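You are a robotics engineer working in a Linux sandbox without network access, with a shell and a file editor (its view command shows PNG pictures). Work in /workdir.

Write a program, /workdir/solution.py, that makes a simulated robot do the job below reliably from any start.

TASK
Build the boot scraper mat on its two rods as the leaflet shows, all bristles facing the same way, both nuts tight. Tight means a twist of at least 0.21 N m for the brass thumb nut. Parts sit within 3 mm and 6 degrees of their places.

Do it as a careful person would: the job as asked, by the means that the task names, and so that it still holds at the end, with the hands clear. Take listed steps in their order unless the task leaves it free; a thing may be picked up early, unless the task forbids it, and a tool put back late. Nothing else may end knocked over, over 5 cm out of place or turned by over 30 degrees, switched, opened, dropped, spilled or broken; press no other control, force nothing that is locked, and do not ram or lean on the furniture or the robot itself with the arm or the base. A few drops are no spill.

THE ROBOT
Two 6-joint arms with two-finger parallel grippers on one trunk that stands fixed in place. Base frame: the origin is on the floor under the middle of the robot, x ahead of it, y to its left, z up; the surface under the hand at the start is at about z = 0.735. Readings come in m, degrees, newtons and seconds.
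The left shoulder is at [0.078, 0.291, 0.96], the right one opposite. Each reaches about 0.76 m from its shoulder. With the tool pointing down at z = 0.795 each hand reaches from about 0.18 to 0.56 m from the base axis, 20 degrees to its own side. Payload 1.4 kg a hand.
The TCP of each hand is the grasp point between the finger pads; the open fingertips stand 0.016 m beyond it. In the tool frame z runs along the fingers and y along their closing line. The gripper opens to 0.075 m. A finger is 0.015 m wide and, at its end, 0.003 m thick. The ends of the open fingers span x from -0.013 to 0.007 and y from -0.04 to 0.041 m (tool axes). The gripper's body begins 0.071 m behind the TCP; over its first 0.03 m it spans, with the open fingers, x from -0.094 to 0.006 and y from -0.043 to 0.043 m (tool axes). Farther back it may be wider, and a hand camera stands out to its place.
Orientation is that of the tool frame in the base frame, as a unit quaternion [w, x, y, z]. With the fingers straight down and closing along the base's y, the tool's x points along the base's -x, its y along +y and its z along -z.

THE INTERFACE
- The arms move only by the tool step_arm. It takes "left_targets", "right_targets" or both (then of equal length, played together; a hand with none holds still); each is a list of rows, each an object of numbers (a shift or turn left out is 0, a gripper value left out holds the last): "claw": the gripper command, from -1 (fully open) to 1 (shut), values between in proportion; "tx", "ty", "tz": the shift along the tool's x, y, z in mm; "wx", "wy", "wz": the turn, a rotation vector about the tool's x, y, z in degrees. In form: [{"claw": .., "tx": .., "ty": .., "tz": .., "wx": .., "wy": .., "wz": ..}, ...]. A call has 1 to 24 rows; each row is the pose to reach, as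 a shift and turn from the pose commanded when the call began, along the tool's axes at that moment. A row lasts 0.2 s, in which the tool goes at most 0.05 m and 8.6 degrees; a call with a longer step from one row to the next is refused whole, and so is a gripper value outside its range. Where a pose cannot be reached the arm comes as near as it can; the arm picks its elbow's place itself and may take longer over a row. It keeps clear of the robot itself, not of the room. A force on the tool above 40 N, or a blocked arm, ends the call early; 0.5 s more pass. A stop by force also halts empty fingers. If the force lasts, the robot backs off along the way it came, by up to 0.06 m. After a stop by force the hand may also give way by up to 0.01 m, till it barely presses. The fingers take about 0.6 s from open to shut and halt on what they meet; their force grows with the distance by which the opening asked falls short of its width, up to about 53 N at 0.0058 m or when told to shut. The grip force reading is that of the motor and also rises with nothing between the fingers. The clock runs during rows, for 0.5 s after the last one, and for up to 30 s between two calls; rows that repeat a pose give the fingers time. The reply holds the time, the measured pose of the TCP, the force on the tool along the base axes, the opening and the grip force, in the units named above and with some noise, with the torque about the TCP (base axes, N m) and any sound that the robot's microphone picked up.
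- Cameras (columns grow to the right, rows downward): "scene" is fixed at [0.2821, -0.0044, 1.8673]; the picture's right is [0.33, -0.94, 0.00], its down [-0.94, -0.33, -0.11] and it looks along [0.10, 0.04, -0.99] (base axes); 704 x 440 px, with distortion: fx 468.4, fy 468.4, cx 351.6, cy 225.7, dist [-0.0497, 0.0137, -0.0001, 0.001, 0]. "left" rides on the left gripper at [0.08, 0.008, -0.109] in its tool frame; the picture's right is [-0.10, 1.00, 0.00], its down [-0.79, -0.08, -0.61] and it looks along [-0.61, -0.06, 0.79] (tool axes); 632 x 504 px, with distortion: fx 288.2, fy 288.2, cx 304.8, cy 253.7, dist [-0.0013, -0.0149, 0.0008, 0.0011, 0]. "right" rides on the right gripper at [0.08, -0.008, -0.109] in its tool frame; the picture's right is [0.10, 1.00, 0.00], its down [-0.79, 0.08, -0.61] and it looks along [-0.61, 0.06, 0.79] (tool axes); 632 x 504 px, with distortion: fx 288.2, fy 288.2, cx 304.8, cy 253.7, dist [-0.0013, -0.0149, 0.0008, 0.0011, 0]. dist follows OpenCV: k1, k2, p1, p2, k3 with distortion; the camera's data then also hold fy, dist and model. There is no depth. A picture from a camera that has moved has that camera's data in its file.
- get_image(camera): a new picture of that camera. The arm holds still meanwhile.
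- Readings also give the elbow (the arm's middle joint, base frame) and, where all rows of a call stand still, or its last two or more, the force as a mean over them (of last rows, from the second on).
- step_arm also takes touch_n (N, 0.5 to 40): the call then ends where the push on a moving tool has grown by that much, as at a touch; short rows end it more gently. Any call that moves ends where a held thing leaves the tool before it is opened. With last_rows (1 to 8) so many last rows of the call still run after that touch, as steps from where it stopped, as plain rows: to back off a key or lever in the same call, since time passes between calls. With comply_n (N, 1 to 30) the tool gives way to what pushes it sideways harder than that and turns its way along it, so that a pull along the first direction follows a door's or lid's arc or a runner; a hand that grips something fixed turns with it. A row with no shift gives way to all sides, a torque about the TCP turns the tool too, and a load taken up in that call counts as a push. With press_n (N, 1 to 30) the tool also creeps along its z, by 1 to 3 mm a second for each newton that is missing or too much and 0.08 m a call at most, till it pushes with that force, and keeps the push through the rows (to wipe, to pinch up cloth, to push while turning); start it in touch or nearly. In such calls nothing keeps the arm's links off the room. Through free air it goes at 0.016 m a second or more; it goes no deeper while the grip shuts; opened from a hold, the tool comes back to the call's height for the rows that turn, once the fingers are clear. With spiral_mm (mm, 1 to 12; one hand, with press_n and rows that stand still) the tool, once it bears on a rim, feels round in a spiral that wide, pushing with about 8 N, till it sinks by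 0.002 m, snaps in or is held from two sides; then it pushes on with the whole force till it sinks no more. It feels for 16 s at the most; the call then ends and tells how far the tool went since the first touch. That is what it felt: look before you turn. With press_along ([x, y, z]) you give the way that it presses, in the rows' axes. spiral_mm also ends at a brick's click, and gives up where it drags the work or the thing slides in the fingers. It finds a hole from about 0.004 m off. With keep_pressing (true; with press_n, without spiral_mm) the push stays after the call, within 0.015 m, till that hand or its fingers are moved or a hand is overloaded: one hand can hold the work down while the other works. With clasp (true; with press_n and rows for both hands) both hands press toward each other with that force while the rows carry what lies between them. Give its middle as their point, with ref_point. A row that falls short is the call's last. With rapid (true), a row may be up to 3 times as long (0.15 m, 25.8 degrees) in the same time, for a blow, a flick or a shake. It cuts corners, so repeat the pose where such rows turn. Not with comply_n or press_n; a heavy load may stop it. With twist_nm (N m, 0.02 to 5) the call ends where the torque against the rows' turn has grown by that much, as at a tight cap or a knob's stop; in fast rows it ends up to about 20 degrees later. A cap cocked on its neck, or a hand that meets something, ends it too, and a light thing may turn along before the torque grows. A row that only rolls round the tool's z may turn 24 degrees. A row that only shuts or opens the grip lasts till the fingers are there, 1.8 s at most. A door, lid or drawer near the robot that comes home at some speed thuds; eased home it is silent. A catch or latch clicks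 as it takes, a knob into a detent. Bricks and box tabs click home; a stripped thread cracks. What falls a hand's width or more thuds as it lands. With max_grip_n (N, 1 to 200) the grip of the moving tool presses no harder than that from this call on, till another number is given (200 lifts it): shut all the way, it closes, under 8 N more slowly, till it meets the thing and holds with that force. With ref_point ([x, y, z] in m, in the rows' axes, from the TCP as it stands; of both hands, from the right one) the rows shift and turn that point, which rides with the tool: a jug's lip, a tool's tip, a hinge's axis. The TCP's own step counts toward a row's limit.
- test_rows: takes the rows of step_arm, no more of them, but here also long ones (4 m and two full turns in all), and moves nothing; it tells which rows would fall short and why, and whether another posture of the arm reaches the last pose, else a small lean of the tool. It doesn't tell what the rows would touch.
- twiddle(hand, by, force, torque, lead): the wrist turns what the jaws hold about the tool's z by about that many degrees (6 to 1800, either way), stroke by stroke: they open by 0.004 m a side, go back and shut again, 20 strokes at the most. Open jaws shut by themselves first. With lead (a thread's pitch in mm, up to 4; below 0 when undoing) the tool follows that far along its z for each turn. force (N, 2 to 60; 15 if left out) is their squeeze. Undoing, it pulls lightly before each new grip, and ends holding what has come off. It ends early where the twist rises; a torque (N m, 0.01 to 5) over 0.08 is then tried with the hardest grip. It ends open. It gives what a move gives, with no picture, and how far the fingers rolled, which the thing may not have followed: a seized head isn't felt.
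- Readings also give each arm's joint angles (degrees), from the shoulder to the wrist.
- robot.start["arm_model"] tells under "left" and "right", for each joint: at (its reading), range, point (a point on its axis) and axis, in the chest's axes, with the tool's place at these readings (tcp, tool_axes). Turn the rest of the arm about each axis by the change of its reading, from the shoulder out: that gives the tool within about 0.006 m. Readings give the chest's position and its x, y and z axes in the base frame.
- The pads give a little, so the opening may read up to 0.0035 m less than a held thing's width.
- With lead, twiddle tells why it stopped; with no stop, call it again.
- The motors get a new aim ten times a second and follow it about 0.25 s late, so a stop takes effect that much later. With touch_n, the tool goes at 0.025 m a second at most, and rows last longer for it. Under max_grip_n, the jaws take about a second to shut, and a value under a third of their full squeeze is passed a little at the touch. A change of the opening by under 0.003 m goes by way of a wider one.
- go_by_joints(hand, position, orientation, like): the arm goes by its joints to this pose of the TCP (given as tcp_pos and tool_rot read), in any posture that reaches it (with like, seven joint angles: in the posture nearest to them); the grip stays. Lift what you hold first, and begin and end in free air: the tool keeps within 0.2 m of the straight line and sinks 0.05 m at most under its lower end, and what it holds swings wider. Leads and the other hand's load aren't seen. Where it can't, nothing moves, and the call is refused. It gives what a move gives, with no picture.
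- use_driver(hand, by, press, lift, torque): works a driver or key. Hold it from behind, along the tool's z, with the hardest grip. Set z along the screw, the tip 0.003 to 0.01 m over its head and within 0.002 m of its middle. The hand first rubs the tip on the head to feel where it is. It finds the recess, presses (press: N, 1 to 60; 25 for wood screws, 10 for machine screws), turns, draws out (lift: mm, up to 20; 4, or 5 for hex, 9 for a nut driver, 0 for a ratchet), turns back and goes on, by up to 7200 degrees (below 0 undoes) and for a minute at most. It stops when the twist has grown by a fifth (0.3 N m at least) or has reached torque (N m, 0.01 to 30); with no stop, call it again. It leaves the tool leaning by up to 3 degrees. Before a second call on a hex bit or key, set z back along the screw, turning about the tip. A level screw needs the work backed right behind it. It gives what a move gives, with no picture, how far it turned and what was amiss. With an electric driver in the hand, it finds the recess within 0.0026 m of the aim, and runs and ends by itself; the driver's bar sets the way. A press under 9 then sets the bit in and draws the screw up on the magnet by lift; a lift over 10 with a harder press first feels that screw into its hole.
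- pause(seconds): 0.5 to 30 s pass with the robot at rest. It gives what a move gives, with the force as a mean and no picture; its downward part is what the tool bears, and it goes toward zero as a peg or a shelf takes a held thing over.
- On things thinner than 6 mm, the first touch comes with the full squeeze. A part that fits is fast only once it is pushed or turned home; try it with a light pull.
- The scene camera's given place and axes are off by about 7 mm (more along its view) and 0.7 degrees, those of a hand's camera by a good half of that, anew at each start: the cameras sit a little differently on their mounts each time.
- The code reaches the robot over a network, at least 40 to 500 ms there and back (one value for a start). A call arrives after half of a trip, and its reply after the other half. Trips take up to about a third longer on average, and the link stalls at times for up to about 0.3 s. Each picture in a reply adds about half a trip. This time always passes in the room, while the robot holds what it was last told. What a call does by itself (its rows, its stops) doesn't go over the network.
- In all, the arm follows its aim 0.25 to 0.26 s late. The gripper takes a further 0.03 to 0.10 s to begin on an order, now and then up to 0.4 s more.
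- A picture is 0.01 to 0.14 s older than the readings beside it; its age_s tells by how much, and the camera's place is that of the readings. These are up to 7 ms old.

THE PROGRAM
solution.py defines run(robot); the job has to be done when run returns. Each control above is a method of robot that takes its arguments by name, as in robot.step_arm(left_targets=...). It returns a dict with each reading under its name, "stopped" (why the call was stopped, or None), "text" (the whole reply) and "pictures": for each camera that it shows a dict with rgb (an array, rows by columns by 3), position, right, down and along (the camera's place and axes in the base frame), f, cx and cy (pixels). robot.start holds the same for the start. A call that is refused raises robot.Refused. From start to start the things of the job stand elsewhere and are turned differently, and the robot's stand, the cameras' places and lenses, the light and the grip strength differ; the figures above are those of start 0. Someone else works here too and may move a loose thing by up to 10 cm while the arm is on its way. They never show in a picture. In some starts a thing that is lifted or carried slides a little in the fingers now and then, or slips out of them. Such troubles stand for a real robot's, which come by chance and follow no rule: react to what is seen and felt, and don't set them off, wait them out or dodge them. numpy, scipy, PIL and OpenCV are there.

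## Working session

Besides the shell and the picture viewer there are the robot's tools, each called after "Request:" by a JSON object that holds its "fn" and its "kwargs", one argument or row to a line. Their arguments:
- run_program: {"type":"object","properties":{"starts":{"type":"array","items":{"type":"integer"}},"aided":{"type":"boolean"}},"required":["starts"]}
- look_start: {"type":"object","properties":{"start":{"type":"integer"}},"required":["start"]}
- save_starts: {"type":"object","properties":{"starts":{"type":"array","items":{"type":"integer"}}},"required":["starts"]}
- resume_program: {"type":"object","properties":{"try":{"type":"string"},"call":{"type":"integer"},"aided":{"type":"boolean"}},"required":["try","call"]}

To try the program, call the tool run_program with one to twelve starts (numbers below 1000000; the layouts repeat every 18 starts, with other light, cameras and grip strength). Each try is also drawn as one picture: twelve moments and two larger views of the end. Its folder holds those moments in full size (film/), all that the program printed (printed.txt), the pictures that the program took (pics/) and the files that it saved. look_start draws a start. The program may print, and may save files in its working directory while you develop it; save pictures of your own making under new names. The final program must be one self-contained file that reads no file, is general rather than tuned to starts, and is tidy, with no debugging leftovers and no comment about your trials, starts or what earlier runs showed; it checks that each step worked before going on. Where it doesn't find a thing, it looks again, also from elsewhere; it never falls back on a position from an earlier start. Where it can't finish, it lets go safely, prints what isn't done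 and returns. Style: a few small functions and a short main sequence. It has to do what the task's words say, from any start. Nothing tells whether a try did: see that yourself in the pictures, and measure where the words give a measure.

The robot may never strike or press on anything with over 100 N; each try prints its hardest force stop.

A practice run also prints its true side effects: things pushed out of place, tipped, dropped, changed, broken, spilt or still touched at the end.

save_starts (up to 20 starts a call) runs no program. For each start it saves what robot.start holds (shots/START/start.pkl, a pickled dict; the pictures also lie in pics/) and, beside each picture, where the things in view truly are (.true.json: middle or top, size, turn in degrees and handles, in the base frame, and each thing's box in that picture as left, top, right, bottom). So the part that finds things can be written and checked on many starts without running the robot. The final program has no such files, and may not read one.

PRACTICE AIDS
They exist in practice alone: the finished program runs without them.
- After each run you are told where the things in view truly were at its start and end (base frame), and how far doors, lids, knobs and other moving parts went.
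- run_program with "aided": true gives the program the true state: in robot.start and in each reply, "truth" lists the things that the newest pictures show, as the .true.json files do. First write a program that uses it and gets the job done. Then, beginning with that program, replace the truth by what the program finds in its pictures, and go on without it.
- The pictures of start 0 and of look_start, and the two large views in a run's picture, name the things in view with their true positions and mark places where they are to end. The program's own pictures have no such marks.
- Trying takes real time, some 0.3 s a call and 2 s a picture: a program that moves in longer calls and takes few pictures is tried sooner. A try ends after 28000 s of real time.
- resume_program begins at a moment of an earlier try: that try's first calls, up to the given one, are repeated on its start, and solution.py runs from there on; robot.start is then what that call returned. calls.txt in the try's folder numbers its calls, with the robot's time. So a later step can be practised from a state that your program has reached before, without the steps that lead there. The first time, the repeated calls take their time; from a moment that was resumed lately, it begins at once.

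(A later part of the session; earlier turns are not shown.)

```bash
cd /workdir && grep -n "CHECKPOINT" runs/012_start27/debug.txt | tail -8; awk '/CHECKPOINT 918/,0' runs/012_start27/debug.txt | cut -c1-230 | head -150
```

```text
1138:[529 887s c182] CHECKPOINT 529 before spacer [0.095 0.146]
1273:[589 980s c203] CHECKPOINT 589 before spacer [-0.095  0.146]
1333:[618 1036s c215] CHECKPOINT 618 before bristle bar [0.    0.162]
1449:[674 1130s c229] CHECKPOINT 674 before slat [0.    0.184]
1560:[729 1236s c252] CHECKPOINT 729 before washer [0.095 0.202]
1846:[848 1370s c285] CHECKPOINT 848 before washer [-0.095  0.202]
2016:[918 1459s c306] CHECKPOINT 918 before nut [0.095 0.204]
2208:[993 1540s c323] CHECKPOINT 993 nut
[918 1459s c306] CHECKPOINT 918 before nut [0.095 0.204]
[918 1459s c306] pick left nut 7.9 [-133.4 -143.8    0.3    0.    -0.     0. ] tool z [-0.12 -0.66 -0.74] 0.0475
[919 1460s c306]    send l 1  err [2.1 0.2 3.1] F [-0.8, 0.4, 0.0] M [0.0, -0.01, 0.0] w 0.0479 
[920 1464s c306]    send r 15  err [ 2.8 -0.2 -1.3] F [-0.1, -0.9, 2.0] M [0.01, -0.01, 0.01] w 0.0403 
[921 1467s c306]    send l 10  err [2.9 3.8 3.1] F [-2.3, 1.2, -0.3] M [-0.03, 0.01, -0.03] w 0.0479 
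[922 1468s c306]    send l 6  err [2.9 2.4 6.1] F [-0.8, 0.4, 0.3] M [0.0, 0.01, 0.03] w 0.0479 
[922 1468s c306]    settle [1.1 2.7 0.3] [ 0.07  0.17 -0.8   1.69  0.11 -0.09]
[923 1468s c306] lying nut 0.34 0.82 [68.] [-1.1 -0.2  2.9 -0.7 -0.   0. ]
[923 1468s c306]    show v172_923_lying.jpg
[924 1470s c306]    send l 6  err [2.8 1.5 7.4] F [0.0, 0.1, 0.2] M [0.05, -0.01, 0.0] w 0.0479 
[924 1470s c306]    settle [1.1 2.  1.9] [ 0.05 -0.26 -0.18  1.08 -0.    0.03]
[925 1471s c306]    send l 1  err [2.1 1.5 6.3] F [0.0, 0.1, 0.9] M [0.01, -0.01, 0.01] w 0.0479 
[925 1471s c306]    settle [0.5 2.4 0.2] [ 0.1  -0.09 -0.11  0.84  0.08  0.03]
[926 1472s c306]    send l 1  err [2.5 3.3 4.3] F [-1.0, 0.8, -0.3] M [-0.02, -0.01, -0.03] w 0.0479 
[926 1472s c306]    settle [1.7 3.  1.5] [ 0.08 -0.07  0.22  0.68 -0.07  0.27]
[927 1473s c306]    send l 1  err [-1.4  4.8  1. ] F [-1.9, 1.5, -0.4] M [-0.03, -0.01, 0.01] w 0.0479 
[927 1473s c306]    settle [0.1 1.2 0.7] [ 0.   -0.15 -0.04  0.48  0.23  0.05]
[927 1473s c306] at grasp [ 0.4 -0.3 -1.3 -0.   0.3 -0.1] dz 0.7
[928 1474s c306]    send l 1 {'max_grip_n': 200} err [-0.9  4.2  2. ] F [0.1, 0.6, -0.4] M [0.02, -0.03, -0.02] w 0.0286 
[928 1474s c306] closed nut 0.0286 56.2
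[929 1476s c306]    send l 9  err [ -3.2   6.  -19. ] F [-0.2, -0.1, -1.1] M [0.0, 0.02, -0.02] w 0.0286 
[930 1482s c306]    send l 23  err [-2.3 -3.1 -6.5] F [0.3, 0.0, -0.9] M [-0.01, 0.0, -0.02] w 0.0286 
[930 1482s c306]    settle [3.8 1.3 6.1] [-0.08  1.52 -1.96  2.55 -0.17  0.14]
[931 1483s c307]    send l 3  err [-1.9 -2.4 -3.1] F [0.3, 0.4, -0.1] M [-0.01, 0.03, -0.02] w 0.0286 
[931 1483s c307]    settle [0.6 0.3 0.9] [-0.07  1.37 -2.45  2.09  0.17 -0.1 ]
[932 1483s c309] watch right 120 18 2.24 [-0.14 -0.15  0.08] [21. 18. -4. 30. 14. 37.]
[933 1489s c309]    send r 17  err [-2.  -2.8 -5.3] F [-2.2, -0.9, -0.9] M [-0.05, -0.04, -0.02] w 0.0403 
[934 1489s c309] fix left 0.57 0.77 [128.] [ 1.4  2.6  1.1 -0.  -0.1  0.3] sd [0.5 0.3 0.3 0.1 0.1 0.1]
[934 1489s c309]    show v173_934_fix.jpg
[934 1489s c309] rods 0.26 [18.] [ 0.   0.1 -0.  -0.  -0.   0. ]
[935 1489s c310] fix right 0.47 0.76 [184.] [-1.7  2.1 -0.4  0.1  0.1  0.2] sd [0.2 0.2 0.1 0.1 0.1 0.1]
[935 1489s c310]    show v174_935_fix.jpg
[935 1489s c310] rods 0.3 [36.] [-0.4 -0.6 -0.5 -0.1  0.1 -0. ]
[935 1489s c310] held nut 0.41 [0.74 0.76] [61. 57.] [-2.7 -2.3 -0.7 -0.1 -0.5 -0. ] sd [1.1 0.4 0.5 0.6 0.5 0. ] tilt [ 0.2 -0.7]
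[935 1489s c310]    show v175_935_held.jpg
[935 1489s c310] offset 3.4 [-3.1 -1.5 16.2  0.8 -0.1  0. ]
[936 1492s c310]    send l 3  err [-0.3 -1.9 -7.7] F [1.6, -0.7, 0.6] M [0.01, -0.03, 0.0] w 0.0286 
[936 1492s c310]    settle [0.3 1.  6.3] [-0.14  2.09 -2.6   2.19  0.2  -0.14]
[937 1493s c310]    send l 3  err [-0.4 -1.2 -8.6] F [0.3, -0.7, 0.5] M [0.02, 0.01, 0.03] w 0.0286 
[937 1493s c310]    settle [0.3 0.2 6.6] [-0.04  0.96 -0.43  0.45  0.04  0.11]
[938 1494s c310]    send l 1  err [-0.2 -0.8 -9.2] F [1.4, -0.6, -0.6] M [0.06, 0.02, 0.02] w 0.0286 
[938 1494s c310]    settle [0.2 0.4 6.4] [-0.05  1.14 -0.8   0.77  0.11 -0.29]
[939 1494s c310]    send l 1  err [-0.2 -1.  -9.6] F [1.1, -2.2, -0.4] M [-0.01, 0.05, 0.02] w 0.0286 
[939 1494s c310]    settle [0.4 0.4 6.4] [-0.07  1.02 -0.59  0.6   0.07 -0.05]
[940 1495s c310]    send l 1  err [-0.5 -0.6 -9.4] F [1.5, -1.3, -0.3] M [0.03, 0.01, 0.03] w 0.0286 
[940 1495s c310]    settle [0.5 0.5 5.5] [-0.    0.9  -0.59  0.69  0.04  0.02]
[941 1496s c310]    send l 1  err [-0.8 -0.1 -9.7] F [-1.8, 1.3, -1.6] M [-0.04, -0.02, -0.01] w 0.0286 
[941 1496s c310]    settle [1.3 0.3 5.1] [-0.08  0.97 -0.86  1.02 -0.04  0.02]
[942 1497s c310]    send l 1  err [-0.9 -2.2 -9.5] F [1.4, -1.0, 1.0] M [0.0, 0.02, 0.0] w 0.0286 
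[942 1497s c310]    settle [0.2 0.5 4. ] [ 0.04  0.93 -0.93  0.85  0.03 -0.02]
[943 1498s c310]    send l 1  err [-0.3 -0.5 -8.7] F [2.7, -3.3, 0.3] M [0.03, 0.05, 0.03] w 0.0286 
[943 1498s c310]    settle [0.9 1.2 3.1] [-0.15  0.62 -0.57  0.56 -0.04  0.09]
[944 1498s c311] fix left 0.65 0.72 [146.] [ 2.9  2.6  1.4 -0.  -0.2  0.3] sd [0.4 0.2 0.2 0.  0.1 0.1]
[944 1498s c311] rods 0.37 [18.] [ 0.  -0.1  0.   0.   0.  -0. ]
[945 1498s c311] fix right 0.55 0.76 [179.] [-1.6  1.9 -0.3  0.1  0.1  0.3] sd [0.2 0.2 0.1 0.1 0.1 0.1]
[945 1498s c311]    show v176_945_fix.jpg
[945 1498s c311] rods 0.47 [33.] [-0.1 -0.1 -0.1  0.  -0.   0. ]
[945 1498s c311] held nut 0.49 [0.77 0.79] [61. 54.] [ 2.7  0.7 -0.3 -0.1 -0.  -0. ] sd [0.7 0.4 0.3 0.6 0.5 0. ] tilt [ 0.5 -0.2]
[945 1498s c311]    show v177_945_held.jpg
[945 1498s c311] offset 1.4 [ 1.4 -0.2 -3.7  0.4  0.4 -0. ]
[946 1500s c311]    send l 1  err [ 0.4  0.8 -9.6] F [1.9, -1.9, 0.6] M [0.02, 0.03, -0.04] w 0.0286 
[946 1500s c311]    settle [0.2 0.6 3.2] [ 0.03  0.2   0.31 -0.2   0.08  0.09]
[947 1500s c311]    send l 1  err [ -0.7   2.3 -11. ] F [-0.5, 0.2, -1.3] M [0.0, 0.03, -0.01] w 0.0286 
[947 1500s c311]    settle [1.5 0.8 0.5] [ 0.03  0.34 -0.73  1.04 -0.15 -0.05]
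[948 1501s c311]    send l 1  err [-1.2 -0.1 -7.7] F [-1.8, 1.6, -2.7] M [-0.05, 0.03, -0.01] w 0.0286 
[948 1501s c311]    settle [1.  0.9 0.9] [ 0.    0.11 -0.11  0.39  0.01  0.13]
[949 1502s c311]    send l 1  err [-0.7  1.4 -6.8] F [0.7, 0.6, -1.6] M [0.0, 0.02, -0.01] w 0.0286 
[949 1502s c311]    settle [0.5 1.5 0.3] [ 0.07  0.1  -0.19  0.43  0.08  0.  ]
[950 1503s c311]    send l 1  err [ 0.5  2.5 -6.4] F [0.6, -1.0, -0.1] M [0.01, 0.0, -0.01] w 0.0286 
[950 1503s c311]    settle [0.5 0.2 0.2] [ 0.01  0.12 -0.25  0.34 -0.06 -0.06]
[951 1503s c312] fix left 0.67 0.69 [152.] [ 0.9 -0.1  0.7 -0.1 -0.1  0.1] sd [0.4 0.2 0.2 0.  0.1 0.1]
[951 1503s c312] rods 0.21 [18.] [ 0. -0.  0.  0.  0. -0.]
[952 1503s c312] fix right 0.53 0.73 [182.] [-1.8  1.8 -0.6  0.1  0.1  0.3] sd [0.2 0.2 0.1 0.1 0.1 0.1]
[952 1503s c312]    show v178_952_fix.jpg
[952 1503s c312] rods 0.41 [36.] [-0.2 -0.1 -0.1  0.  -0.   0. ]
[952 1503s c312] held nut 0.51 [0.76 0.77] [54. 51.] [ 1.   0.9  0.4  0.1 -0.4 -0. ] sd [0.7 0.4 0.3 0.7 0.5 0. ] tilt [-0.2 -0.3]
[952 1503s c312]    show v179_952_held.jpg
[952 1503s c312] offset 1.4 [ 0.6  1.2  0.2  0.2 -0.3  0. ]
[953 1505s c312]    send l 1  err [-0.8  2.8  0.1] F [-0.3, -0.1, -0.6] M [-0.01, -0.02, 0.02] w 0.0286 
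[953 1505s c312]    settle [0.4 1.  3.9] [ 0.05  0.06 -1.01  0.93  0.01  0.26]
[954 1506s c312]    send l 1  err [ 0.4  2.6 -2.8] F [1.4, -0.9, 1.3] M [0.04, 0.02, 0.02] w 0.0286 
[954 1506s c312]    settle [0.5 1.3 2.6] [ 0.16 -0.19 -0.23  0.22 -0.03 -0.08]
[955 1506s c312]    send l 1  err [-0.3  1.5 -1.3] F [0.8, -0.5, 0.4] M [-0.02, 0.02, 0.03] w 0.0286 
[955 1506s c312]    settle [0.3 0.2 2.2] [-0.06 -0.1   0.68 -0.54  0.1   0.4 ]
[956 1507s c312]    send l 1  err [-1.2  1.3 -0.4] F [-1.9, 0.4, -2.0] M [0.02, 0.02, 0.02] w 0.0286 
[956 1507s c312]    settle [0.  0.7 3. ] [ 0.08  0.08 -0.84  0.72 -0.05  0.05]
[957 1508s c312]    send l 1  err [ 0.5  1.4 -6.8] F [1.5, -1.0, -0.2] M [0.02, 0.01, 0.01] w 0.0286 
[957 1508s c312]    settle [0.4 0.2 0.7] [ 0.01 -0.17  0.5  -0.5   0.06  0.14]
[958 1508s c313] fix left 0.67 0.69 [154.] [ 0.9  0.3  0.7 -0.1 -0.1  0. ] sd [0.4 0.2 0.2 0.  0.1 0.1]
[958 1508s c313] rods 0.21 [18.] [ 0.  -0.   0.1  0.   0.  -0. ]
[959 1508s c314] fix right 0.54 0.78 [181.] [-1.8  1.8 -0.4  0.1  0.1  0.2] sd [0.2 0.2 0.1 0.1 0.1 0.1]
[959 1508s c314]    show v180_959_fix.jpg
[959 1508s c314] rods 0.43 [36.] [-0.2 -0.   0.   0.  -0.   0. ]
[959 1508s c314] held nut 0.5 [0.79 0.82] [54. 51.] [ 0.2  0.1 -0.3 -0.1  0.1  0. ] sd [0.7 0.4 0.3 0.6 0.5 0. ] tilt [-0.1  0.1]
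[959 1508s c314]    show v181_959_held.jpg
[959 1508s c314] offset 0.6 [ 0.6  0.  -1.1 -0.1 -0.  -0. ]
[960 1512s c314]    send l 10  err [2.3 0.2 8. ] F [-0.4, 0.3, 3.9] M [0.01, 0.03, 0.01] w 0.0286 
[961 1512s c314] fix left 0.7 0.7 [144.] [ 0.7  0.2 -0.1 -0.   0.   0.1] sd [0.3 0.2 0.2 0.  0.1 0.1]
[961 1512s c314] rods 0.7 [9.] [ 0.  -0.1  0.   0.   0.  -0. ]
[962 1512s c315] fix right 0.58 0.74 [172.] [-1.4  1.7 -0.5  0.1  0.1  0.2] sd [0.2 0.2 0.1 0.1 0.1 0.1]
[962 1512s c315]    show v182_962_fix.jpg
[962 1512s c315] rods 0.5 [27.] [-0.1 -0.1 -0.1  0.  -0.   0. ]
[962 1512s c315] held nut 0.52 [0.77 0.81] [54. 48.] [-0.3  0.4  1.   0.1 -0.2 -0. ] sd [0.7 0.3 0.3 0.7 0.6 0. ] tilt [-1.8  0.3]
[962 1512s c315]    show v183_962_held.jpg
[962 1512s c315] dipped [ 2.  -1.3  0.2 -0.9 -1.6 -0. ]
[963 1514s c315]    send l 4  err [-0.9  0.5 -0.4] F [-1.6, 1.5, -1.2] M [0.02, 0.02, -0.01] w 0.0286 
[963 1514s c315]    settle [0.6 0.2 2.8] [ 0.03 -0.32  0.08 -0.21  0.07  0.06]
[964 1514s c315] fix left 0.64 0.71 [151.] [ 1.6  2.3 -0.2  0.   0.   0.3] sd [0.4 0.2 0.2 0.  0.1 0.1]
[964 1514s c315] rods 0.32 [18.] [-0.  0. -0. -0. -0.  0.]
[965 1514s c316] fix right 0.5 0.73 [181.] [-1.5  1.5 -0.4  0.1  0.1  0.2] sd [0.2 0.2 0.1 0.1 0.1 0.1]
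[965 1514s c316]    show v184_965_fix.jpg
[965 1514s c316] rods 0.3 [36.] [ 0.8  0.2  0.4  0.  -0.1 -0. ]
[965 1514s c316] held nut 0.47 [0.78 0.79] [61. 52.] [-2.6 -1.2  0.1 -0.   0.2 -0. ] sd [1.  0.4 0.5 0.7 0.6 0. ] tilt [-0.2  0.3]
[965 1514s c316]    show v185_965_held.jpg
[965 1514s c316] offset 2.4 [-2.  -1.5  2.7 -0.3 -0.1 -0. ]
[966 1516s c316]    send l 1  err [-1.8 -1.3  3.7] F [0.6, 0.2, 0.5] M [0.01, 0.0, 0.01] w 0.0286 
[966 1516s c316]    settle [0.2 0.2 2.4] [-0.04 -0.35  0.16 -0.15  0.04  0.07]
[967 1517s c316]    send l 1  err [-1.7  0.4  0.1] F [-2.2, 1.6, -2.9] M [-0.02, -0.03, 0.0] w 0.0286 
[967 1517s c316]    settle [0.5 0.1 2.9] [ 0.02  0.15 -0.99  0.91 -0.11 -0.14]
[968 1518s c316]    send l 1  err [-0.7 -0.4 -7.9] F [-0.6, -0.4, -0.6] M [-0.03, 0.01, -0.02] w 0.0286 
[968 1518s c316]    settle [0.2 0.3 2.4] [ 0.   -0.01  0.52 -0.35  0.02  0.1 ]
[969 1519s c316]    send l 1  err [-2.   0.4 -6.6] F [-0.6, 0.7, -0.9] M [-0.05, 0.0, -0.01] w 0.0286 
[969 1519s c316]    settle [1.3 0.6 0.8] [-0.14 -0.09  0.26  0.02  0.02 -0.17]
[970 1520s c316]    send l 1  err [-1.9 -0.3  0.6] F [-2.4, 1.8, -2.1] M [-0.03, -0.01, 0.05] w 0.0286 
[970 1520s c316]    settle [1.3 0.3 4.2] [ 0.05  0.22 -1.22  0.62 -0.01  0.16]
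[971 1520s c316]    send l 1  err [-0.3 -0.9 -5.6] F [0.5, -0.6, -0.4] M [0.0, 0.02, -0.02] w 0.0286 
[971 1520s c316]    settle [0.3 2.2 0.5] [-0.2   0.1  -0.05 -0.1  -0.02 -0.2 ]
[972 1521s c316]    send l 1  err [-1.  -2.1 -8. ] F [-0.3, -0.3, -1.1] M [0.01, 0.01, 0.0] w 0.0286 
[972 1521s c316]    settle [1.6 1.3 2.8] [-0.03  0.27 -0.04  0.53  0.13  0.05]
[973 1522s c316]    send l 1  err [-0.4  0.3 -7.1] F [1.3, -1.9, 0.8] M [-0.03, 0.06, 0.04] w 0.0286 
[973 1522s c316]    settle [0.7 0.9 0.8] [ 0.04 -0.28  0.72 -0.83 -0.21 -0.02]
[974 1522s c317] fix left 0.65 0.7 [152.] [ 2.   1.9  0.8 -0.  -0.1  0.3] sd [0.4 0.2 0.2 0.  0.1 0.1]
[974 1522s c317] rods 0.16 [18.] [-0.  0.  0. -0.  0. -0.]
[975 1522s c317] fix right 0.55 0.73 [180.] [-1.6  1.9 -0.4  0.1  0.1  0.2] sd [0.2 0.2 0.1 0.1 0.1 0.1]
[975 1522s c317]    show v186_975_fix.jpg
[975 1522s c317] rods 0.43 [36.] [-0.1 -0.   0.1  0.  -0.   0. ]
[975 1522s c317] held nut 0.48 [0.77 0.85] [61. 54.] [ 1.  -0.4 -0.8  0.   0.  -0. ] sd [0.7 0.3 0.3 0.6 0.5 0. ] tilt [-0.2  0.4]
[975 1522s c317]    show v187_975_held.jpg
[975 1522s c317] offset 2.1 [ 1.3 -1.7 -1.6 -0.4 -0.  -0. ]
[976 1524s c317]    send l 1  err [ -1.    0.  -11.7] F [-1.3, 0.5, -1.5] M [-0.05, -0.01, 0.04] w 0.0286 
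[976 1524s c317]    settle [0.9 0.5 1.5] [-0.1   0.22 -0.14  0.26 -0.01  0.02]
[977 1525s c317]    send l 1  err [-0.9 -1.2 -5.5] F [0.7, -1.2, -0.4] M [0.0, -0.01, -0.02] w 0.0286 
[977 1525s c317]    settle [0.6 0.6 0.1] [ 0.07  0.16 -0.3   0.2   0.06 -0.08]
[978 1525s c318] fix left 0.66 0.7 [151.] [ 1.8  2.2  0.5  0.  -0.1  0.3] sd [0.4 0.2 0.2 0.  0.1 0.1]
[978 1525s c318] rods 0.37 [18.] [-0.  0. -0. -0. -0.  0.]
[979 1525s c318] fix right 0.53 0.73 [180.] [-1.5  1.8 -0.5  0.1  0.1  0.2] sd [0.2 0.2 0.1 0.1 0.1 0.1]
[979 1525s c318]    show v188_979_fix.jpg
[979 1525s c318] rods 0.46 [36.] [-0.1 -0.1  0.   0.  -0.   0. ]
[979 1525s c318] held nut 0.49 [0.79 0.77] [61. 53.] [ 0.3  0.5  0.  -0.1  0.   0. ] sd [0.7 0.3 0.3 0.6 0.5 0. ] tilt [0.  0.1]
[979 1525s c318]    show v189_979_held.jpg
```

```bash
cd /workdir && cat tmp/t17.py tmp/t19.py tmp/t14.py; ls runs | tail -12
```

```text
from fake import *
for s in (0,1,2,3,5,7,12,15,17):
  cell=fake_cell(s); cell.keep_out=[]; cell.parts=[]
  for k,seat in list(seats())[:-2]:
      p=Part(k,seat); p.placed=True; cell.parts.append(p)
  out=[]
  for k,seat in list(seats())[-2:]:
      out.append(' | '.join(' '.join('%3d'%(10*len(stroke_yaws(cell,a,seat,pinch(NUT,l)))-10) for l in (15,30,36,42,50,58,66)) for a in cell.arms))
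      p=Part(k,seat); p.placed=True; cell.parts.append(p)
  print('%2d'%s,'  ||  '.join(out))
from dev import *
import dev
ims=[]
for r,w,st in (('012_start22','w813_held','state814'),('012_start27','w992_held','state993'),('012_start18','w1018_held','state1019')):
    V,kind,pose=loadviews(f'runs/{r}/{w}.pkl')
    class R: start=None
    cell=RESTORE(R,f'runs/{r}/{st}.pkl'); arm=[a for a in cell.arms if a.load][0]
    for v in V:
        k=8; im=cv2.resize(v.picture['rgb'],None,fx=k,fy=k,interpolation=cv2.INTER_CUBIC)
        for s in (1,-1):
            P=np.vstack([PAD_REAR[::-1],PAD_FRONT])+[0,s*arm.opening/2,0]
            px=(v.project(place(arm.tool,P))+.5)*k-.5
            cv2.polylines(im,[px.round().astype(np.int32)],False,(255,0,0) if s>0 else (0,255,255),1)
        for u,x in (v.project(place(arm.load.pose,v.edges(NUT.shape,arm.load.pose)[0].points))+.5)*k-.5: cv2.circle(im,(int(u),int(x)),2,(0,255,0),-1)
        u,x=(v.project(arm.load.pose[:3,3]+[0,0,.012])*k).astype(int); rr=int(.03*k*288/norm(v.eye-pose[:3,3]))
        ims.append(cv2.resize(cv2.warpAffine(im,np.array([[1.,0,rr-u],[0,1,rr-x]]),(2*rr,2*rr)),(500,500))[::-1,::-1])
mont(ims,2,'tmp/a.png',1.0)
# whole job on a kinematic stand-in
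from fake import *
import dev, traceback
NUTS=pickle.load(open('tmp/nuts.pkl','rb'))
STATE["loud"]=False; dev.FRICTION[:]=0
def run_fake(s,verbose=False):
    cell=fake_cell(s); cell.keep_out=[]; robot=cell.robot
    cell.parts+=[Part(NUT,resting(NUT,shift(*p))) for p in NUTS[s]]
    for a in cell.arms: a.view=View(robot.start['pictures'][a.name],np.eye(4),np.full(3,140.))
    def snap(self,arm): return arm.view.but(pose=arm.tool@arm.model.mount,balls=np.vstack([*arm.balls(),*arm.other.balls()]))
    Cell.snap=snap; Cell.look=snap
    dev.seeming_pose=lambda c,a,p:p.pose
    dev.measure_held=lambda *a:None
    def close(arm,part,width,force=200):
        robot.held[arm.name]=width; arm.open(0); arm.load,arm.hold,arm.width=part,inv(arm.tool)@part.pose,arm.opening; return True
    dev.close_on=close
    def found(cell,part,seat): watch(cell,min(cell.arms, key=lambda arm: norm((arm.tool - seat)[:3, 3])),part,seat); return True
    dev.find_on_rods=found; dev.twist=lambda a,s:1
    log=[]
    def dbg(*a):
        if verbose: print(*a)
        if a[0]=='pick': log.append('%s%s%.0f'%(a[1][0].upper(),a[2][:2],a[3]))
        if a[0]=='put down': log.append('PUT')
        if a[0]=='lowered': log.append('d%.0f'%(a[1]*1e3))
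        if a[0]=='meeting': log.append('n%d'%a[5])
        if a[0]=='strokes': log.append('s%d'%(10*len(a[1])-10))
    dev.DEBUG=dbg
    for a in cell.arms: a.follow(a.joints+[0,-10,0,0,0,0])
    rescue_small_parts(cell); log.append('|')
    for kind,seat in seats():
        for k in range(4):
            try: mount(cell,kind,seat); break
            except Failed as e:
                log.append('<<%s>>'%e)
                if verbose: traceback.print_exc()
        else: break
        log.append('|')
    print(s,np.round(TR[s][:2],2),'t%.0f n%d'%(robot.t,robot.n),' '.join(log).replace(' |','|'),flush=True)
    return cell
if __name__=='__main__':
    for s in map(int,sys.argv[1:]): run_fake(s,len(sys.argv)==2)
008_start17
008_start4
009_start21
009_start4
010_start0
010_start17
010_start4
011_start0
012_start18
012_start22
012_start27
012_start35
```

```bash
cd /workdir && for s in 27 22; do awk '/CHECKPOINT [0-9]* nut/,0' runs/012_start$s/debug.txt | cut -c1-200 | sed -e 's/{.max_grip_n.: \([0-9]*\)}/g\1/' | head -62; echo; done
```

```text
[993 1540s c323] CHECKPOINT 993 nut
[993 1540s c323] strokes [ 20  10   0 -10 -20 -30 -40 -50 -60 -70] [ -7.2   1.1  22.2   0.2 140.4   0.4]
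[994 1541s c323]    send l 1 g14 err [-1.3 -0.1  6. ] F [-1.2, 0.4, 1.7] M [0.12, 0.03, -0.02] w 0.0288 
[994 1541s c323] closed nut 0.0288 16.7
[995 1546s c323]    send l 24 {'twist_nm': 0.2} err [-3.1  0.5  3.1] F [-0.4, 0.6, -0.8] M [-0.01, 0.08, 0.05] w 0.0284 
[996 1548s c323]    send l 6 {'twist_nm': 0.2} err [-2.6  1.   2.5] F [-2.9, 1.1, -1.5] M [-0.03, 0.04, 0.07] w 0.0284 
[996 1548s c323] stroke 0 0.09 [ -0.9   1.7  -1.6   0.3  -0.3 -69.3]
[997 1549s c323]    send l 1  err [-1.5  0.6  2.5] F [-2.1, 0.6, -0.4] M [0.01, 0.01, 0.0] w 0.0456 
[998 1554s c323]    send l 21  err [0.8 1.7 2.8] F [-1.3, 0.7, -1.0] M [-0.02, -0.03, 0.01] w 0.0456 
[999 1556s c323]    send l 1 g14 err [ 0.9 -0.3  1. ] F [1.7, -1.0, 0.3] M [-0.03, 0.02, 0.01] w 0.0285 
[999 1556s c323] closed nut 0.0285 16.0
[1000 1561s c323]    send l 24 {'twist_nm': 0.2} err [-0.5 -2.4  6.1] F [-1.2, 0.4, -0.2] M [-0.1, 0.02, 0.05] w 0.0285 
[1001 1563s c323]    send l 6 {'twist_nm': 0.2} err [-1.5 -2.3  5.8] F [-0.6, -0.7, 0.6] M [-0.01, 0.09, 0.01] w 0.0285 
[1001 1563s c323] stroke 1 0.01 [  2.    0.3  -2.1   0.8  -0.6 -69.8]
[1002 1564s c323]    send l 1  err [-1.1 -1.1  3.8] F [-1.7, 0.6, -0.4] M [0.01, 0.0, -0.01] w 0.0452 
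[1003 1569s c323]    send l 21  err [1.1 1.5 2.5] F [1.9, -1.3, 0.1] M [0.02, 0.01, -0.02] w 0.0452 
[1004 1570s c323]    send l 1 g14 err [0.4 0.1 2.3] F [0.0, -0.6, 2.3] M [0.01, 0.07, 0.04] w 0.0283 
[1004 1570s c323] closed nut 0.0283 15.3
[1005 1576s c323]    send l 24 {'twist_nm': 0.2} err [-0.9 -2.1  8. ] F [-2.8, 0.5, 0.2] M [-0.03, 0.03, 0.06] w 0.0283 
[1006 1578s c323]    send l 6 {'twist_nm': 0.2} err [-1.4 -1.8  7.9] F [0.1, 1.0, 1.8] M [0.04, 0.07, 0.04] w 0.0283 
[1006 1578s c323] stroke 2 0.04 [  1.8   0.4  -1.3   1.   -0.7 -69.9]
[1007 1579s c323]    send l 1  err [-1.2 -1.5  6. ] F [0.0, 0.2, -0.3] M [-0.02, 0.03, 0.01] w 0.0463 
[1008 1584s c323]    send l 21  err [0.2 1.5 2.7] F [-1.2, 0.8, -0.1] M [-0.01, 0.01, 0.02] w 0.0463 
[1009 1586s c323]    send l 1 g14 err [1.  0.1 0.3] F [0.3, -0.1, -0.1] M [-0.01, 0.06, -0.05] w 0.0287 
[1009 1586s c323] closed nut 0.0287 15.1
[1010 1591s c323]    send l 24 {'twist_nm': 0.2} err [-1.4 -2.6 -0.6] F [-0.8, 0.0, 0.8] M [-0.03, 0.01, 0.05] w 0.0287 
[1011 1593s c323]    send l 6 {'twist_nm': 0.2} err [-2.2 -2.4 -1. ] F [-1.1, -0.5, -0.1] M [0.02, 0.02, 0.02] w 0.0287 
[1011 1593s c323] stroke 3 0.03 [  0.7   0.5  -1.2   0.9  -0.1 -69.7]
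[1012 1594s c323]    send l 1  err [-0.7 -2.4  1.6] F [-1.4, 0.8, -0.9] M [0.01, -0.03, 0.04] w 0.0454 
[1013 1599s c323]    send l 21  err [0.4 2.  2.5] F [-1.0, 1.9, -0.4] M [-0.01, 0.01, 0.01] w 0.0454 
[1014 1601s c323]    send l 1 g14 err [0.8 0.1 3.2] F [-0.3, 0.0, -0.2] M [-0.06, 0.0, -0.02] w 0.0284 
[1014 1601s c323] closed nut 0.0284 13.2
[1015 1606s c323]    send l 24 {'twist_nm': 0.2} err [-0.9 -2.5  2.3] F [-1.0, -0.6, 0.1] M [-0.05, 0.0, 0.06] w 0.0284 
[1016 1608s c323]    send l 6 {'twist_nm': 0.2} err [-1.6 -2.3  1.8] F [-1.4, -1.2, 0.1] M [-0.02, 0.05, 0.02] w 0.0284 
[1016 1608s c323] stroke 4 0.03 [  1.5   0.5  -1.3   1.2  -0.4 -69.9]
[1017 1609s c323]    send l 1  err [-0.7 -0.9  1.6] F [-2.3, 0.6, -1.0] M [-0.03, -0.01, 0.01] w 0.0465 
[1018 1614s c323]    send l 21  err [-0.1  2.   2.3] F [-2.2, 2.2, -0.3] M [-0.01, -0.01, -0.05] w 0.0465 
[1019 1615s c323]    send l 1 g14 err [1.6 0.7 3. ] F [-0.2, 0.4, -0.6] M [-0.05, -0.01, -0.01] w 0.028 
[1019 1615s c323] closed nut 0.028 14.9
[1020 1621s c323]    send l 24 {'twist_nm': 0.2} err [-0.5 -2.7  2. ] F [-1.1, 0.0, 0.0] M [-0.06, 0.03, 0.05] w 0.0286 
[1021 1623s c323]    send l 6 {'twist_nm': 0.2} err [-1.1 -2.6  1.3] F [-1.5, -0.7, 0.2] M [-0.06, 0.04, 0.04] w 0.0286 
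[1021 1623s c323] stroke 5 0.05 [  1.3   1.   -1.6   1.2  -0.1 -70.2]
[1022 1624s c323]    send l 1  err [-0.4 -1.6  1.7] F [-0.6, -0.7, -0.7] M [-0.01, -0.01, 0.01] w 0.0464 
[1023 1628s c323]    send l 21  err [1.1 2.2 2.5] F [-1.3, 1.5, -0.8] M [0.01, 0.01, -0.03] w 0.0464 
[1024 1630s c323]    send l 1 g14 err [1.6 0.3 2.3] F [-0.2, 0.1, 1.6] M [-0.04, 0.04, 0.03] w 0.0287 
[1024 1630s c323] closed nut 0.0287 10.5
[1025 1636s c323]    send l 24 {'twist_nm': 0.2} err [-1.  -2.5  1.2] F [-1.1, -0.4, 0.6] M [-0.05, 0.05, 0.03] w 0.0287 
[1026 1638s c323]    send l 6 {'twist_nm': 0.2} err [-1.3 -2.1  0.8] F [-0.1, -1.6, -0.2] M [0.03, 0.01, 0.02] w 0.0287 
[1026 1638s c323] stroke 6 0.02 [  1.4   1.5  -1.4   1.    0.1 -69.9]
[1027 1639s c323]    send l 1  err [-1.3 -0.8  0.9] F [-1.0, 0.9, 0.2] M [-0.03, -0.03, -0.01] w 0.0456 
[1028 1643s c323]    send l 21  err [0.5 1.6 2.3] F [-2.2, 2.4, -0.6] M [0.01, 0.02, -0.01] w 0.0456 
[1029 1645s c323]    send l 1 g14 err [ 1.  -0.   2.7] F [0.1, -1.1, 3.6] M [0.04, 0.03, -0.02] w 0.0285 
[1029 1645s c323] closed nut 0.0285 15.1
[1030 1651s c323]    send l 24 {'twist_nm': 0.2} err [-0.8 -2.3  1.8] F [-2.4, -0.4, -0.5] M [-0.02, 0.07, 0.02] w 0.0284 
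[1031 1652s c323]    send l 6 {'twist_nm': 0.2} err [-1.7 -2.1  1.6] F [-1.1, -0.3, 0.1] M [-0.07, 0.05, 0.05] w 0.0284 
[1031 1652s c323] stroke 7 0.06 [  1.5   0.8  -1.    1.1  -0.5 -70. ]
[1032 1653s c323]    send l 1  err [-0.9 -0.8  1.6] F [-0.7, -0.2, 0.0] M [0.0, 0.01, 0.03] w 0.0464 
[1033 1658s c323]    send l 21  err [1.  2.3 2.9] F [-2.4, 2.5, -1.6] M [0.01, -0.03, -0.02] w 0.0464 
[1034 1660s c323]    send l 1 g14 err [2.1 0.4 2.3] F [1.1, -0.7, 1.1] M [0.0, 0.02, -0.01] w 0.0288 
[1034 1660s c323] closed nut 0.0288 14.6
[1035 1666s c323]    send l 24 {'twist_nm': 0.2} err [-0.6 -3.5  1.2] F [-1.7, -0.5, -0.1] M [-0.06, 0.02, 0.0] w 0.0288 
[1036 1667s c323]    send l 6 {'twist_nm': 0.2} err [-1.2 -3.5  0.8] F [-1.5, -0.4, 0.3] M [-0.03, 0.1, 0.03] w 0.0288 

[814 1521s c292] CHECKPOINT 814 nut
[814 1521s c292] strokes [ 20  10   0 -10 -20 -30 -40 -50 -60 -70 -80] [ -4.    1.2  22.4  -0.4 139.3  -1.2]
[815 1522s c292]    send l 1 g14 err [1.3 1.6 6.6] F [1.2, -0.9, 2.1] M [0.13, 0.06, -0.03] w 0.0292 
[815 1522s c292] closed nut 0.0292 14.3
[816 1528s c292]    send l 24 {'twist_nm': 0.2} err [-1.1  0.1  4.1] F [-1.5, 1.5, -1.4] M [-0.06, 0.0, 0.04] w 0.0293 
[817 1530s c292]    send l 7 {'twist_nm': 0.2} err [-0.6  0.3  3.9] F [-1.7, 0.4, -0.8] M [0.05, -0.09, 0.04] w 0.0293 
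[817 1530s c292] stroke 0 0.05 [  0.4   1.   -1.4   0.1  -0.3 -79.7]
[818 1531s c292]    send l 1  err [ 0.1 -0.1  4.6] F [-1.6, 0.3, -0.2] M [0.0, 0.02, 0.03] w 0.0464 
[819 1536s c292]    send l 23  err [1.5 2.7 5.1] F [-1.9, 2.8, -0.6] M [0.0, 0.0, 0.03] w 0.0464 
[820 1539s c292]    send l 1 g14 err [3.  5.  6.7] F [0.1, 0.2, -0.5] M [0.0, -0.03, 0.01] w 0.0 
[820 1539s c292] closed nut 0.0 12.5
[821 1540s c292]    send l 1 g200 err [2.1 3.8 6. ] F [-0.2, 1.3, -0.4] M [0.01, 0.0, 0.01] w 0.0459 
[822 1542s c292]    send l 6  err [0.9 0.4 5.3] F [-0.8, 1.1, 0.2] M [-0.02, -0.03, 0.01] w 0.0459 
[822 1542s c292] FAILED the nut does not get tight
[822 1542s c295] watch left 120 118 2.42 [-0.14 -0.04  0.05] [ -43.    4.   34.    7.   43. -108.]
[823 1549s c295]    send l 15  err [ 3.1 -0.2 -2.6] F [0.8, -0.4, 1.0] M [0.05, 0.05, -0.02] w 0.0459 
[824 1549s c295] fix left 0.66 0.69 [145.] [-0.9 -0.6 -0.2 -0.1  0.1 -0. ] sd [0.3 0.2 0.2 0.  0.1 0.1]
[824 1549s c295] seated nut 0.34 [0.45] [72.] [ 0.4  0.2  3.9  0.2 -0.3 -0. ]
[824 1549s c295]    show v129_824_seated.jpg
[824 1549s c298] watch right 120 238 2.49 [-0.03 -0.16  0.05] [ 13.  65. -59.  62.  64.  20.]
[825 1554s c298]    send r 7  err [-0.4 -1.6 -0.6] F [-0.9, -0.1, 0.0] M [-0.01, -0.02, -0.02] w 0.0401 
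[826 1554s c299] fix right 0.55 0.75 [69.] [ 2.1 -0.7  0.1 -0.1 -0.3 -0.1] sd [0.7 0.6 0.2 0.1 0.2 0.1]
[826 1554s c299]    show v130_826_fix.jpg
[826 1554s c299] seated nut 0.36 [0.66 0.76] [72. 72.] [-0.1 -0.1  7.3  0.8 -0.8  0. ]
[826 1554s c299]    show v131_826_seated.jpg
[827 1556s c299]    send l 1  err [ 2.8 -0.3 -2.7] F [1.2, -1.4, 0.0] M [0.01, 0.02, -0.01] w 0.0459 
[827 1556s c299] CHECKPOINT 827 nut
[828 1557s c299]    send l 1  err [ 2.7 -0.3 -2.8] F [0.8, 0.2, -0.5] M [0.01, 0.04, -0.01] w 0.0459 
[829 1561s c300]    send l 15  err [-0.  -1.8  4. ] F [1.5, -2.6, 0.7] M [0.01, 0.02, -0.02] w 0.0459 
[829 1561s c300]    settle [0.4 1.2 2.3] [-0.04  0.67 -1.73  0.9  -0.09  0.17]
[830 1564s c300]    send l 10  err [ 0.8 -0.2 -4. ] F [1.7, -1.1, 0.7] M [0.0, 0.07, 0.02] w 0.0459 
[830 1564s c300]    settle [0.1 0.5 2.7] [-0.01  0.49 -0.31  0.23 -0.08 -0.12]
[830 1564s c300] strokes [ 20  10   0 -10 -20 -30 -40 -50 -60 -70 -80 -90] [ -6.2   0.   20.1   0.  138.    0. ]
[831 1568s c300]    send r 19  err [ 3.7 -0.2  2.2] F [1.2, -0.5, 0.4] M [0.01, -0.02, 0.02] w 0.0401 
[832 1570s c300]    send l 1 g14 err [ 0.6 -0.  -3.5] F [1.2, -0.8, 0.7] M [-0.02, 0.06, 0.0] w 0.0294 
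[832 1570s c300] closed nut 0.0294 9.0
[833 1575s c300]    send l 24 {'twist_nm': 0.2} err [-0.1  0.6  3.8] F [-1.6, 0.3, -0.8] M [0.0, 0.01, 0.1] w 0.0294 
[834 1578s c300]    send l 10 {'twist_nm': 0.2} err [0.1 0.6 3.7] F [-1.2, -0.3, -0.3] M [0.08, 0.06, 0.05] w 0.0294 
[834 1578s c300] stroke 0 0.06 [  1.2   0.8  -1.7   0.5   0.8 -89.5]
[835 1579s c300]    send l 1  err [ 0.6 -0.1  4.8] F [-2.3, 0.0, 0.1] M [0.01, 0.01, 0.0] w 0.0455 
[836 1584s c300]    send l 24  err [1.6 1.7 4.5] F [-1.3, 1.0, -1.0] M [0.0, 0.01, -0.01] w 0.0455 
[837 1585s c300]    send l 1  err [2.1 1.4 4. ] F [-1.0, 2.2, -1.4] M [-0.03, 0.01, -0.01] w 0.0455 
[838 1587s c300]    send l 1 g14 err [2.2 0.7 3.6] F [-0.7, 1.1, 0.4] M [-0.11, -0.03, -0.04] w 0.0295 
[838 1587s c300] closed nut 0.0295 10.6
[839 1592s c300]    send l 24 {'twist_nm': 0.2} err [ 1.2 -1.9  8.7] F [-3.0, 1.3, 0.3] M [-0.05, -0.01, 0.03] w 0.0294 
[840 1595s c300]    send l 10 {'twist_nm': 0.2} err [ 0.8 -2.5  8.7] F [-0.7, -1.2, 0.7] M [-0.01, 0.08, 0.05] w 0.0294 
[840 1595s c300] stroke 1 0.05 [  2.4  -0.2  -1.8   0.3  -0.9 -89.8]
[841 1596s c300]    send l 1  err [ 0.2 -2.3  7.2] F [-1.1, 0.2, -1.8] M [-0.02, 0.01, -0.04] w 0.046 
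[842 1601s c300]    send l 24  err [1.2 1.  4.5] F [-1.1, 2.3, -0.4] M [0.03, 0.04, -0.02] w 0.046 
[843 1602s c300]    send l 1  err [1.3 0.9 4.6] F [0.3, -0.5, 0.3] M [-0.01, 0.02, -0.02] w 0.046 
[844 1604s c300]    send l 1 g14 err [1.4 0.4 4.9] F [-0.9, 0.8, -0.4] M [0.01, 0.0, -0.04] w 0.029 
[844 1604s c300] closed nut 0.029 14.9
[845 1609s c300]    send l 24 {'twist_nm': 0.2} err [ 0.7 -1.5 10. ] F [-1.6, 0.2, 0.9] M [-0.06, 0.05, 0.06] w 0.0289 
[846 1612s c300]    send l 10 {'twist_nm': 0.2} err [ 0.5 -1.5  9.8] F [-2.2, -0.5, -0.2] M [-0.03, 0.07, 0.06] w 0.0289 
[846 1612s c300] stroke 2 0.07 [  2.2  -0.   -2.    0.5  -1.  -89.6]
[847 1613s c300]    send l 1  err [ 0.5 -1.4  7. ] F [-2.6, 0.2, -0.9] M [-0.03, 0.01, 0.0] w 0.0456 
[848 1618s c300]    send l 24  err [0.4 1.4 4.3] F [-1.1, 1.1, -0.1] M [0.01, 0.0, -0.03] w 0.0456 
[849 1619s c300]    send l 1  err [0.8 1.1 4.1] F [-0.2, 1.7, 0.0] M [-0.01, 0.01, 0.01] w 0.0456 
[850 1621s c300]    send l 1 g14 err [ 0.9 -0.   3.7] F [-1.3, 1.8, 0.7] M [-0.06, 0.03, -0.02] w 0.0293 
[850 1621s c300] closed nut 0.0293 10.6
[851 1626s c300]    send l 24 {'twist_nm': 0.2} err [ 0.9 -0.8  2.8] F [0.6, 0.5, 0.1] M [-0.01, 0.0, 0.07] w 0.0293 
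[852 1629s c300]    send l 10 {'twist_nm': 0.2} err [ 0.9 -0.7  2.2] F [-1.6, -0.9, 0.6] M [-0.01, 0.02, 0.01] w 0.0298 
```

```bash
cd /workdir && grep -c tighten runs/012_start*/debug.txt; for s in 18 22 27 35; do echo == $s; grep -B1 "tighten" runs/012_start$s/debug.txt | grep -v '^--' | cut -c1-200 | awk '/send/{w=$NF; if (w !~ /^0/) w=$0; m=$0; sub(/.*F /,"F ",m)} /tighten/{print $1,$5,$6,m}' | head -45; done
```

```text
runs/012_start18/debug.txt:84
runs/012_start22/debug.txt:0
runs/012_start27/debug.txt:0
runs/012_start35/debug.txt:2
== 18
[1397 10.4 -0.18 F [-2.2, 4.2, 1.5] M [-0.5, -0.15, -0.14] w 0.0284 
[1398 9.6 0.12 F [-0.3, -0.9, 1.2] M [-0.12, 0.01, 0.11] w 0.0284 
[1399 7.6 0.16 F [0.1, 0.0, 0.2] M [-0.14, -0.04, 0.16] w 0.0284 
[1400 5.8 0.18 F [0.8, -0.4, 1.5] M [-0.11, -0.01, 0.18] w 0.0284 
[1401 3.5 0.2 F [0.4, -0.6, -0.6] M [-0.05, -0.02, 0.2] w 0.0284 
[1402 2.1 0.18 F [-0.3, -0.2, 1.3] M [-0.2, -0.03, 0.18] w 0.0284 
[1403 -0.1 0.31 F [0.5, -0.2, 0.4] M [0.04, 0.15, 0.31] w 0.0284 
[1404 -2.3 0.36 F [0.4, -2.9, 0.4] M [0.08, -0.05, 0.34] w 0.0284 
[1405 -3.9 0.18 F [0.0, -0.1, 0.4] M [-0.09, -0.04, 0.18] w 0.0284 
[1406 -6.0 0.26 F [-0.5, 0.0, 0.0] M [0.01, -0.14, 0.26] w 0.0284 
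[1407 -7.8 0.23 F [0.0, -1.1, 0.7] M [-0.12, -0.03, 0.22] w 0.0284 
[1408 -10.0 0.26 F [-0.2, -1.1, 1.2] M [-0.07, -0.02, 0.25] w 0.0284 
[1409 -11.8 0.28 F [-0.2, 0.1, 1.3] M [-0.12, -0.02, 0.28] w 0.0284 
[1410 -13.7 0.27 F [-0.6, -0.4, 0.5] M [-0.1, -0.06, 0.27] w 0.0284 
[1411 -15.6 0.22 F [1.8, 0.5, 0.4] M [-0.15, -0.08, 0.23] w 0.0284 
[1412 -17.7 0.3 F [-0.9, -0.7, 0.0] M [-0.12, -0.09, 0.29] w 0.0284 
[1413 -19.7 0.21 F [-0.8, -0.1, 0.1] M [-0.09, -0.13, 0.21] w 0.0284 
[1414 -21.6 0.29 F [-1.3, -0.3, 1.1] M [-0.08, -0.01, 0.28] w 0.0284 
[1415 -23.5 0.27 F [0.0, -0.9, -2.1] M [-0.13, -0.12, 0.26] w 0.0284 
[1416 -25.4 0.31 F [0.4, -0.2, 0.4] M [-0.13, -0.03, 0.31] w 0.0284 
[1417 -27.4 0.33 F [0.8, -0.5, -0.1] M [-0.09, -0.09, 0.33] w 0.0284 
[1418 -29.6 0.36 F [0.7, -1.0, -0.8] M [-0.02, -0.03, 0.36] w 0.0284 
[1419 -31.4 0.33 F [-0.8, -0.3, -2.9] M [-0.09, -0.09, 0.32] w 0.0284 
[1420 -33.4 0.38 F [-0.9, -0.4, -2.7] M [-0.13, -0.19, 0.37] w 0.0284 
[1421 -35.2 0.39 F [-1.4, -0.1, -2.0] M [-0.13, -0.15, 0.38] w 0.0284 
[1422 -37.2 0.35 F [-0.8, 0.2, -5.0] M [-0.14, -0.22, 0.35] w 0.0284 
[1423 -39.1 0.48 F [-2.8, -0.5, -2.3] M [-0.07, -0.15, 0.46] w 0.0284 
[1570 83.6 0.01 F [2.0, -0.1, 1.4] M [0.12, 0.1, -0.01] w 0.0281 
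[1571 82.1 0.01 F [0.7, -0.8, 0.6] M [0.1, 0.17, 0.0] w 0.0281 
[1572 80.3 0.07 F [2.3, -0.5, 1.6] M [0.06, 0.15, 0.05] w 0.0281 
[1573 78.3 0.04 F [-0.1, 0.2, -0.6] M [0.09, 0.1, 0.04] w 0.0281 
[1574 75.9 0.09 F [2.3, -1.1, 1.2] M [0.1, 0.21, 0.07] w 0.0281 
[1575 74.2 0.01 F [0.1, -0.2, 1.3] M [-0.01, 0.2, 0.01] w 0.0281 
[1576 72.2 0.02 F [1.0, -0.2, 1.3] M [0.12, 0.2, 0.01] w 0.0281 
[1577 70.1 0.02 F [0.4, -0.9, 1.8] M [0.08, 0.19, 0.01] w 0.0281 
[1578 68.0 0.04 F [2.1, -1.4, 0.7] M [0.1, 0.15, 0.02] w 0.0281 
[1579 66.0 0.04 F [0.8, -0.7, 0.2] M [0.09, 0.15, 0.03] w 0.0281 
[1580 64.0 0.06 F [0.2, -0.1, 0.1] M [0.07, 0.16, 0.06] w 0.0281 
[1581 62.0 0.06 F [1.2, -0.2, 2.0] M [0.05, 0.14, 0.05] w 0.0281 
[1582 60.1 0.07 F [2.0, -1.1, 0.9] M [0.03, 0.12, 0.05] w 0.0281 
[1583 58.1 -0.01 F [1.0, 0.3, 0.7] M [0.13, 0.05, -0.01] w 0.0281 
[1584 56.4 0.05 F [2.1, 0.0, 0.2] M [0.09, 0.09, 0.04] w 0.0281 
[1585 54.1 0.05 F [2.2, 0.5, 0.5] M [0.11, 0.11, 0.04] w 0.0281 
[1586 52.4 0.05 F [0.8, 0.1, 0.7] M [0.08, 0.11, 0.05] w 0.0281 
[1587 50.3 0.02 F [1.1, 0.0, 0.7] M [0.08, 0.06, 0.01] w 0.0281 
== 22
== 27
== 35
[1188 -48.8 0.02 F [1.9, 0.9, 4.4] M [0.03, 0.13, 0.04] w 0.0283 
[1198 -48.3 -0.04 F [1.1, 0.6, 3.4] M [-0.07, 0.14, -0.03] w 0.0278 
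```

```bash
cd /workdir && ls runs/012_start27 | grep -v '^v[0-9]\|^w[0-9]\|^state' ; for s in 18 22 27 35; do tail -3 runs/012_start$s/printed.txt; done
```

```text
calls.txt
debug.txt
film
film.png
pics
printed.txt
sends.pkl
solution.py
1751 3974 no nut is seen
Not done: no nut is seen 1
end 1752 3982 7805
1433 2444 the nut does not go onto its rod
Not done: the nut does not go onto its rod 2
end 1435 2453 5451
1753 2572 the nut does not go onto its rod
Not done: the nut does not go onto its rod 2
end 1755 2580 5698
1610 2702 the nut does not go onto its rod
Not done: the nut does not go onto its rod 2
end 1613 2713 5858
```

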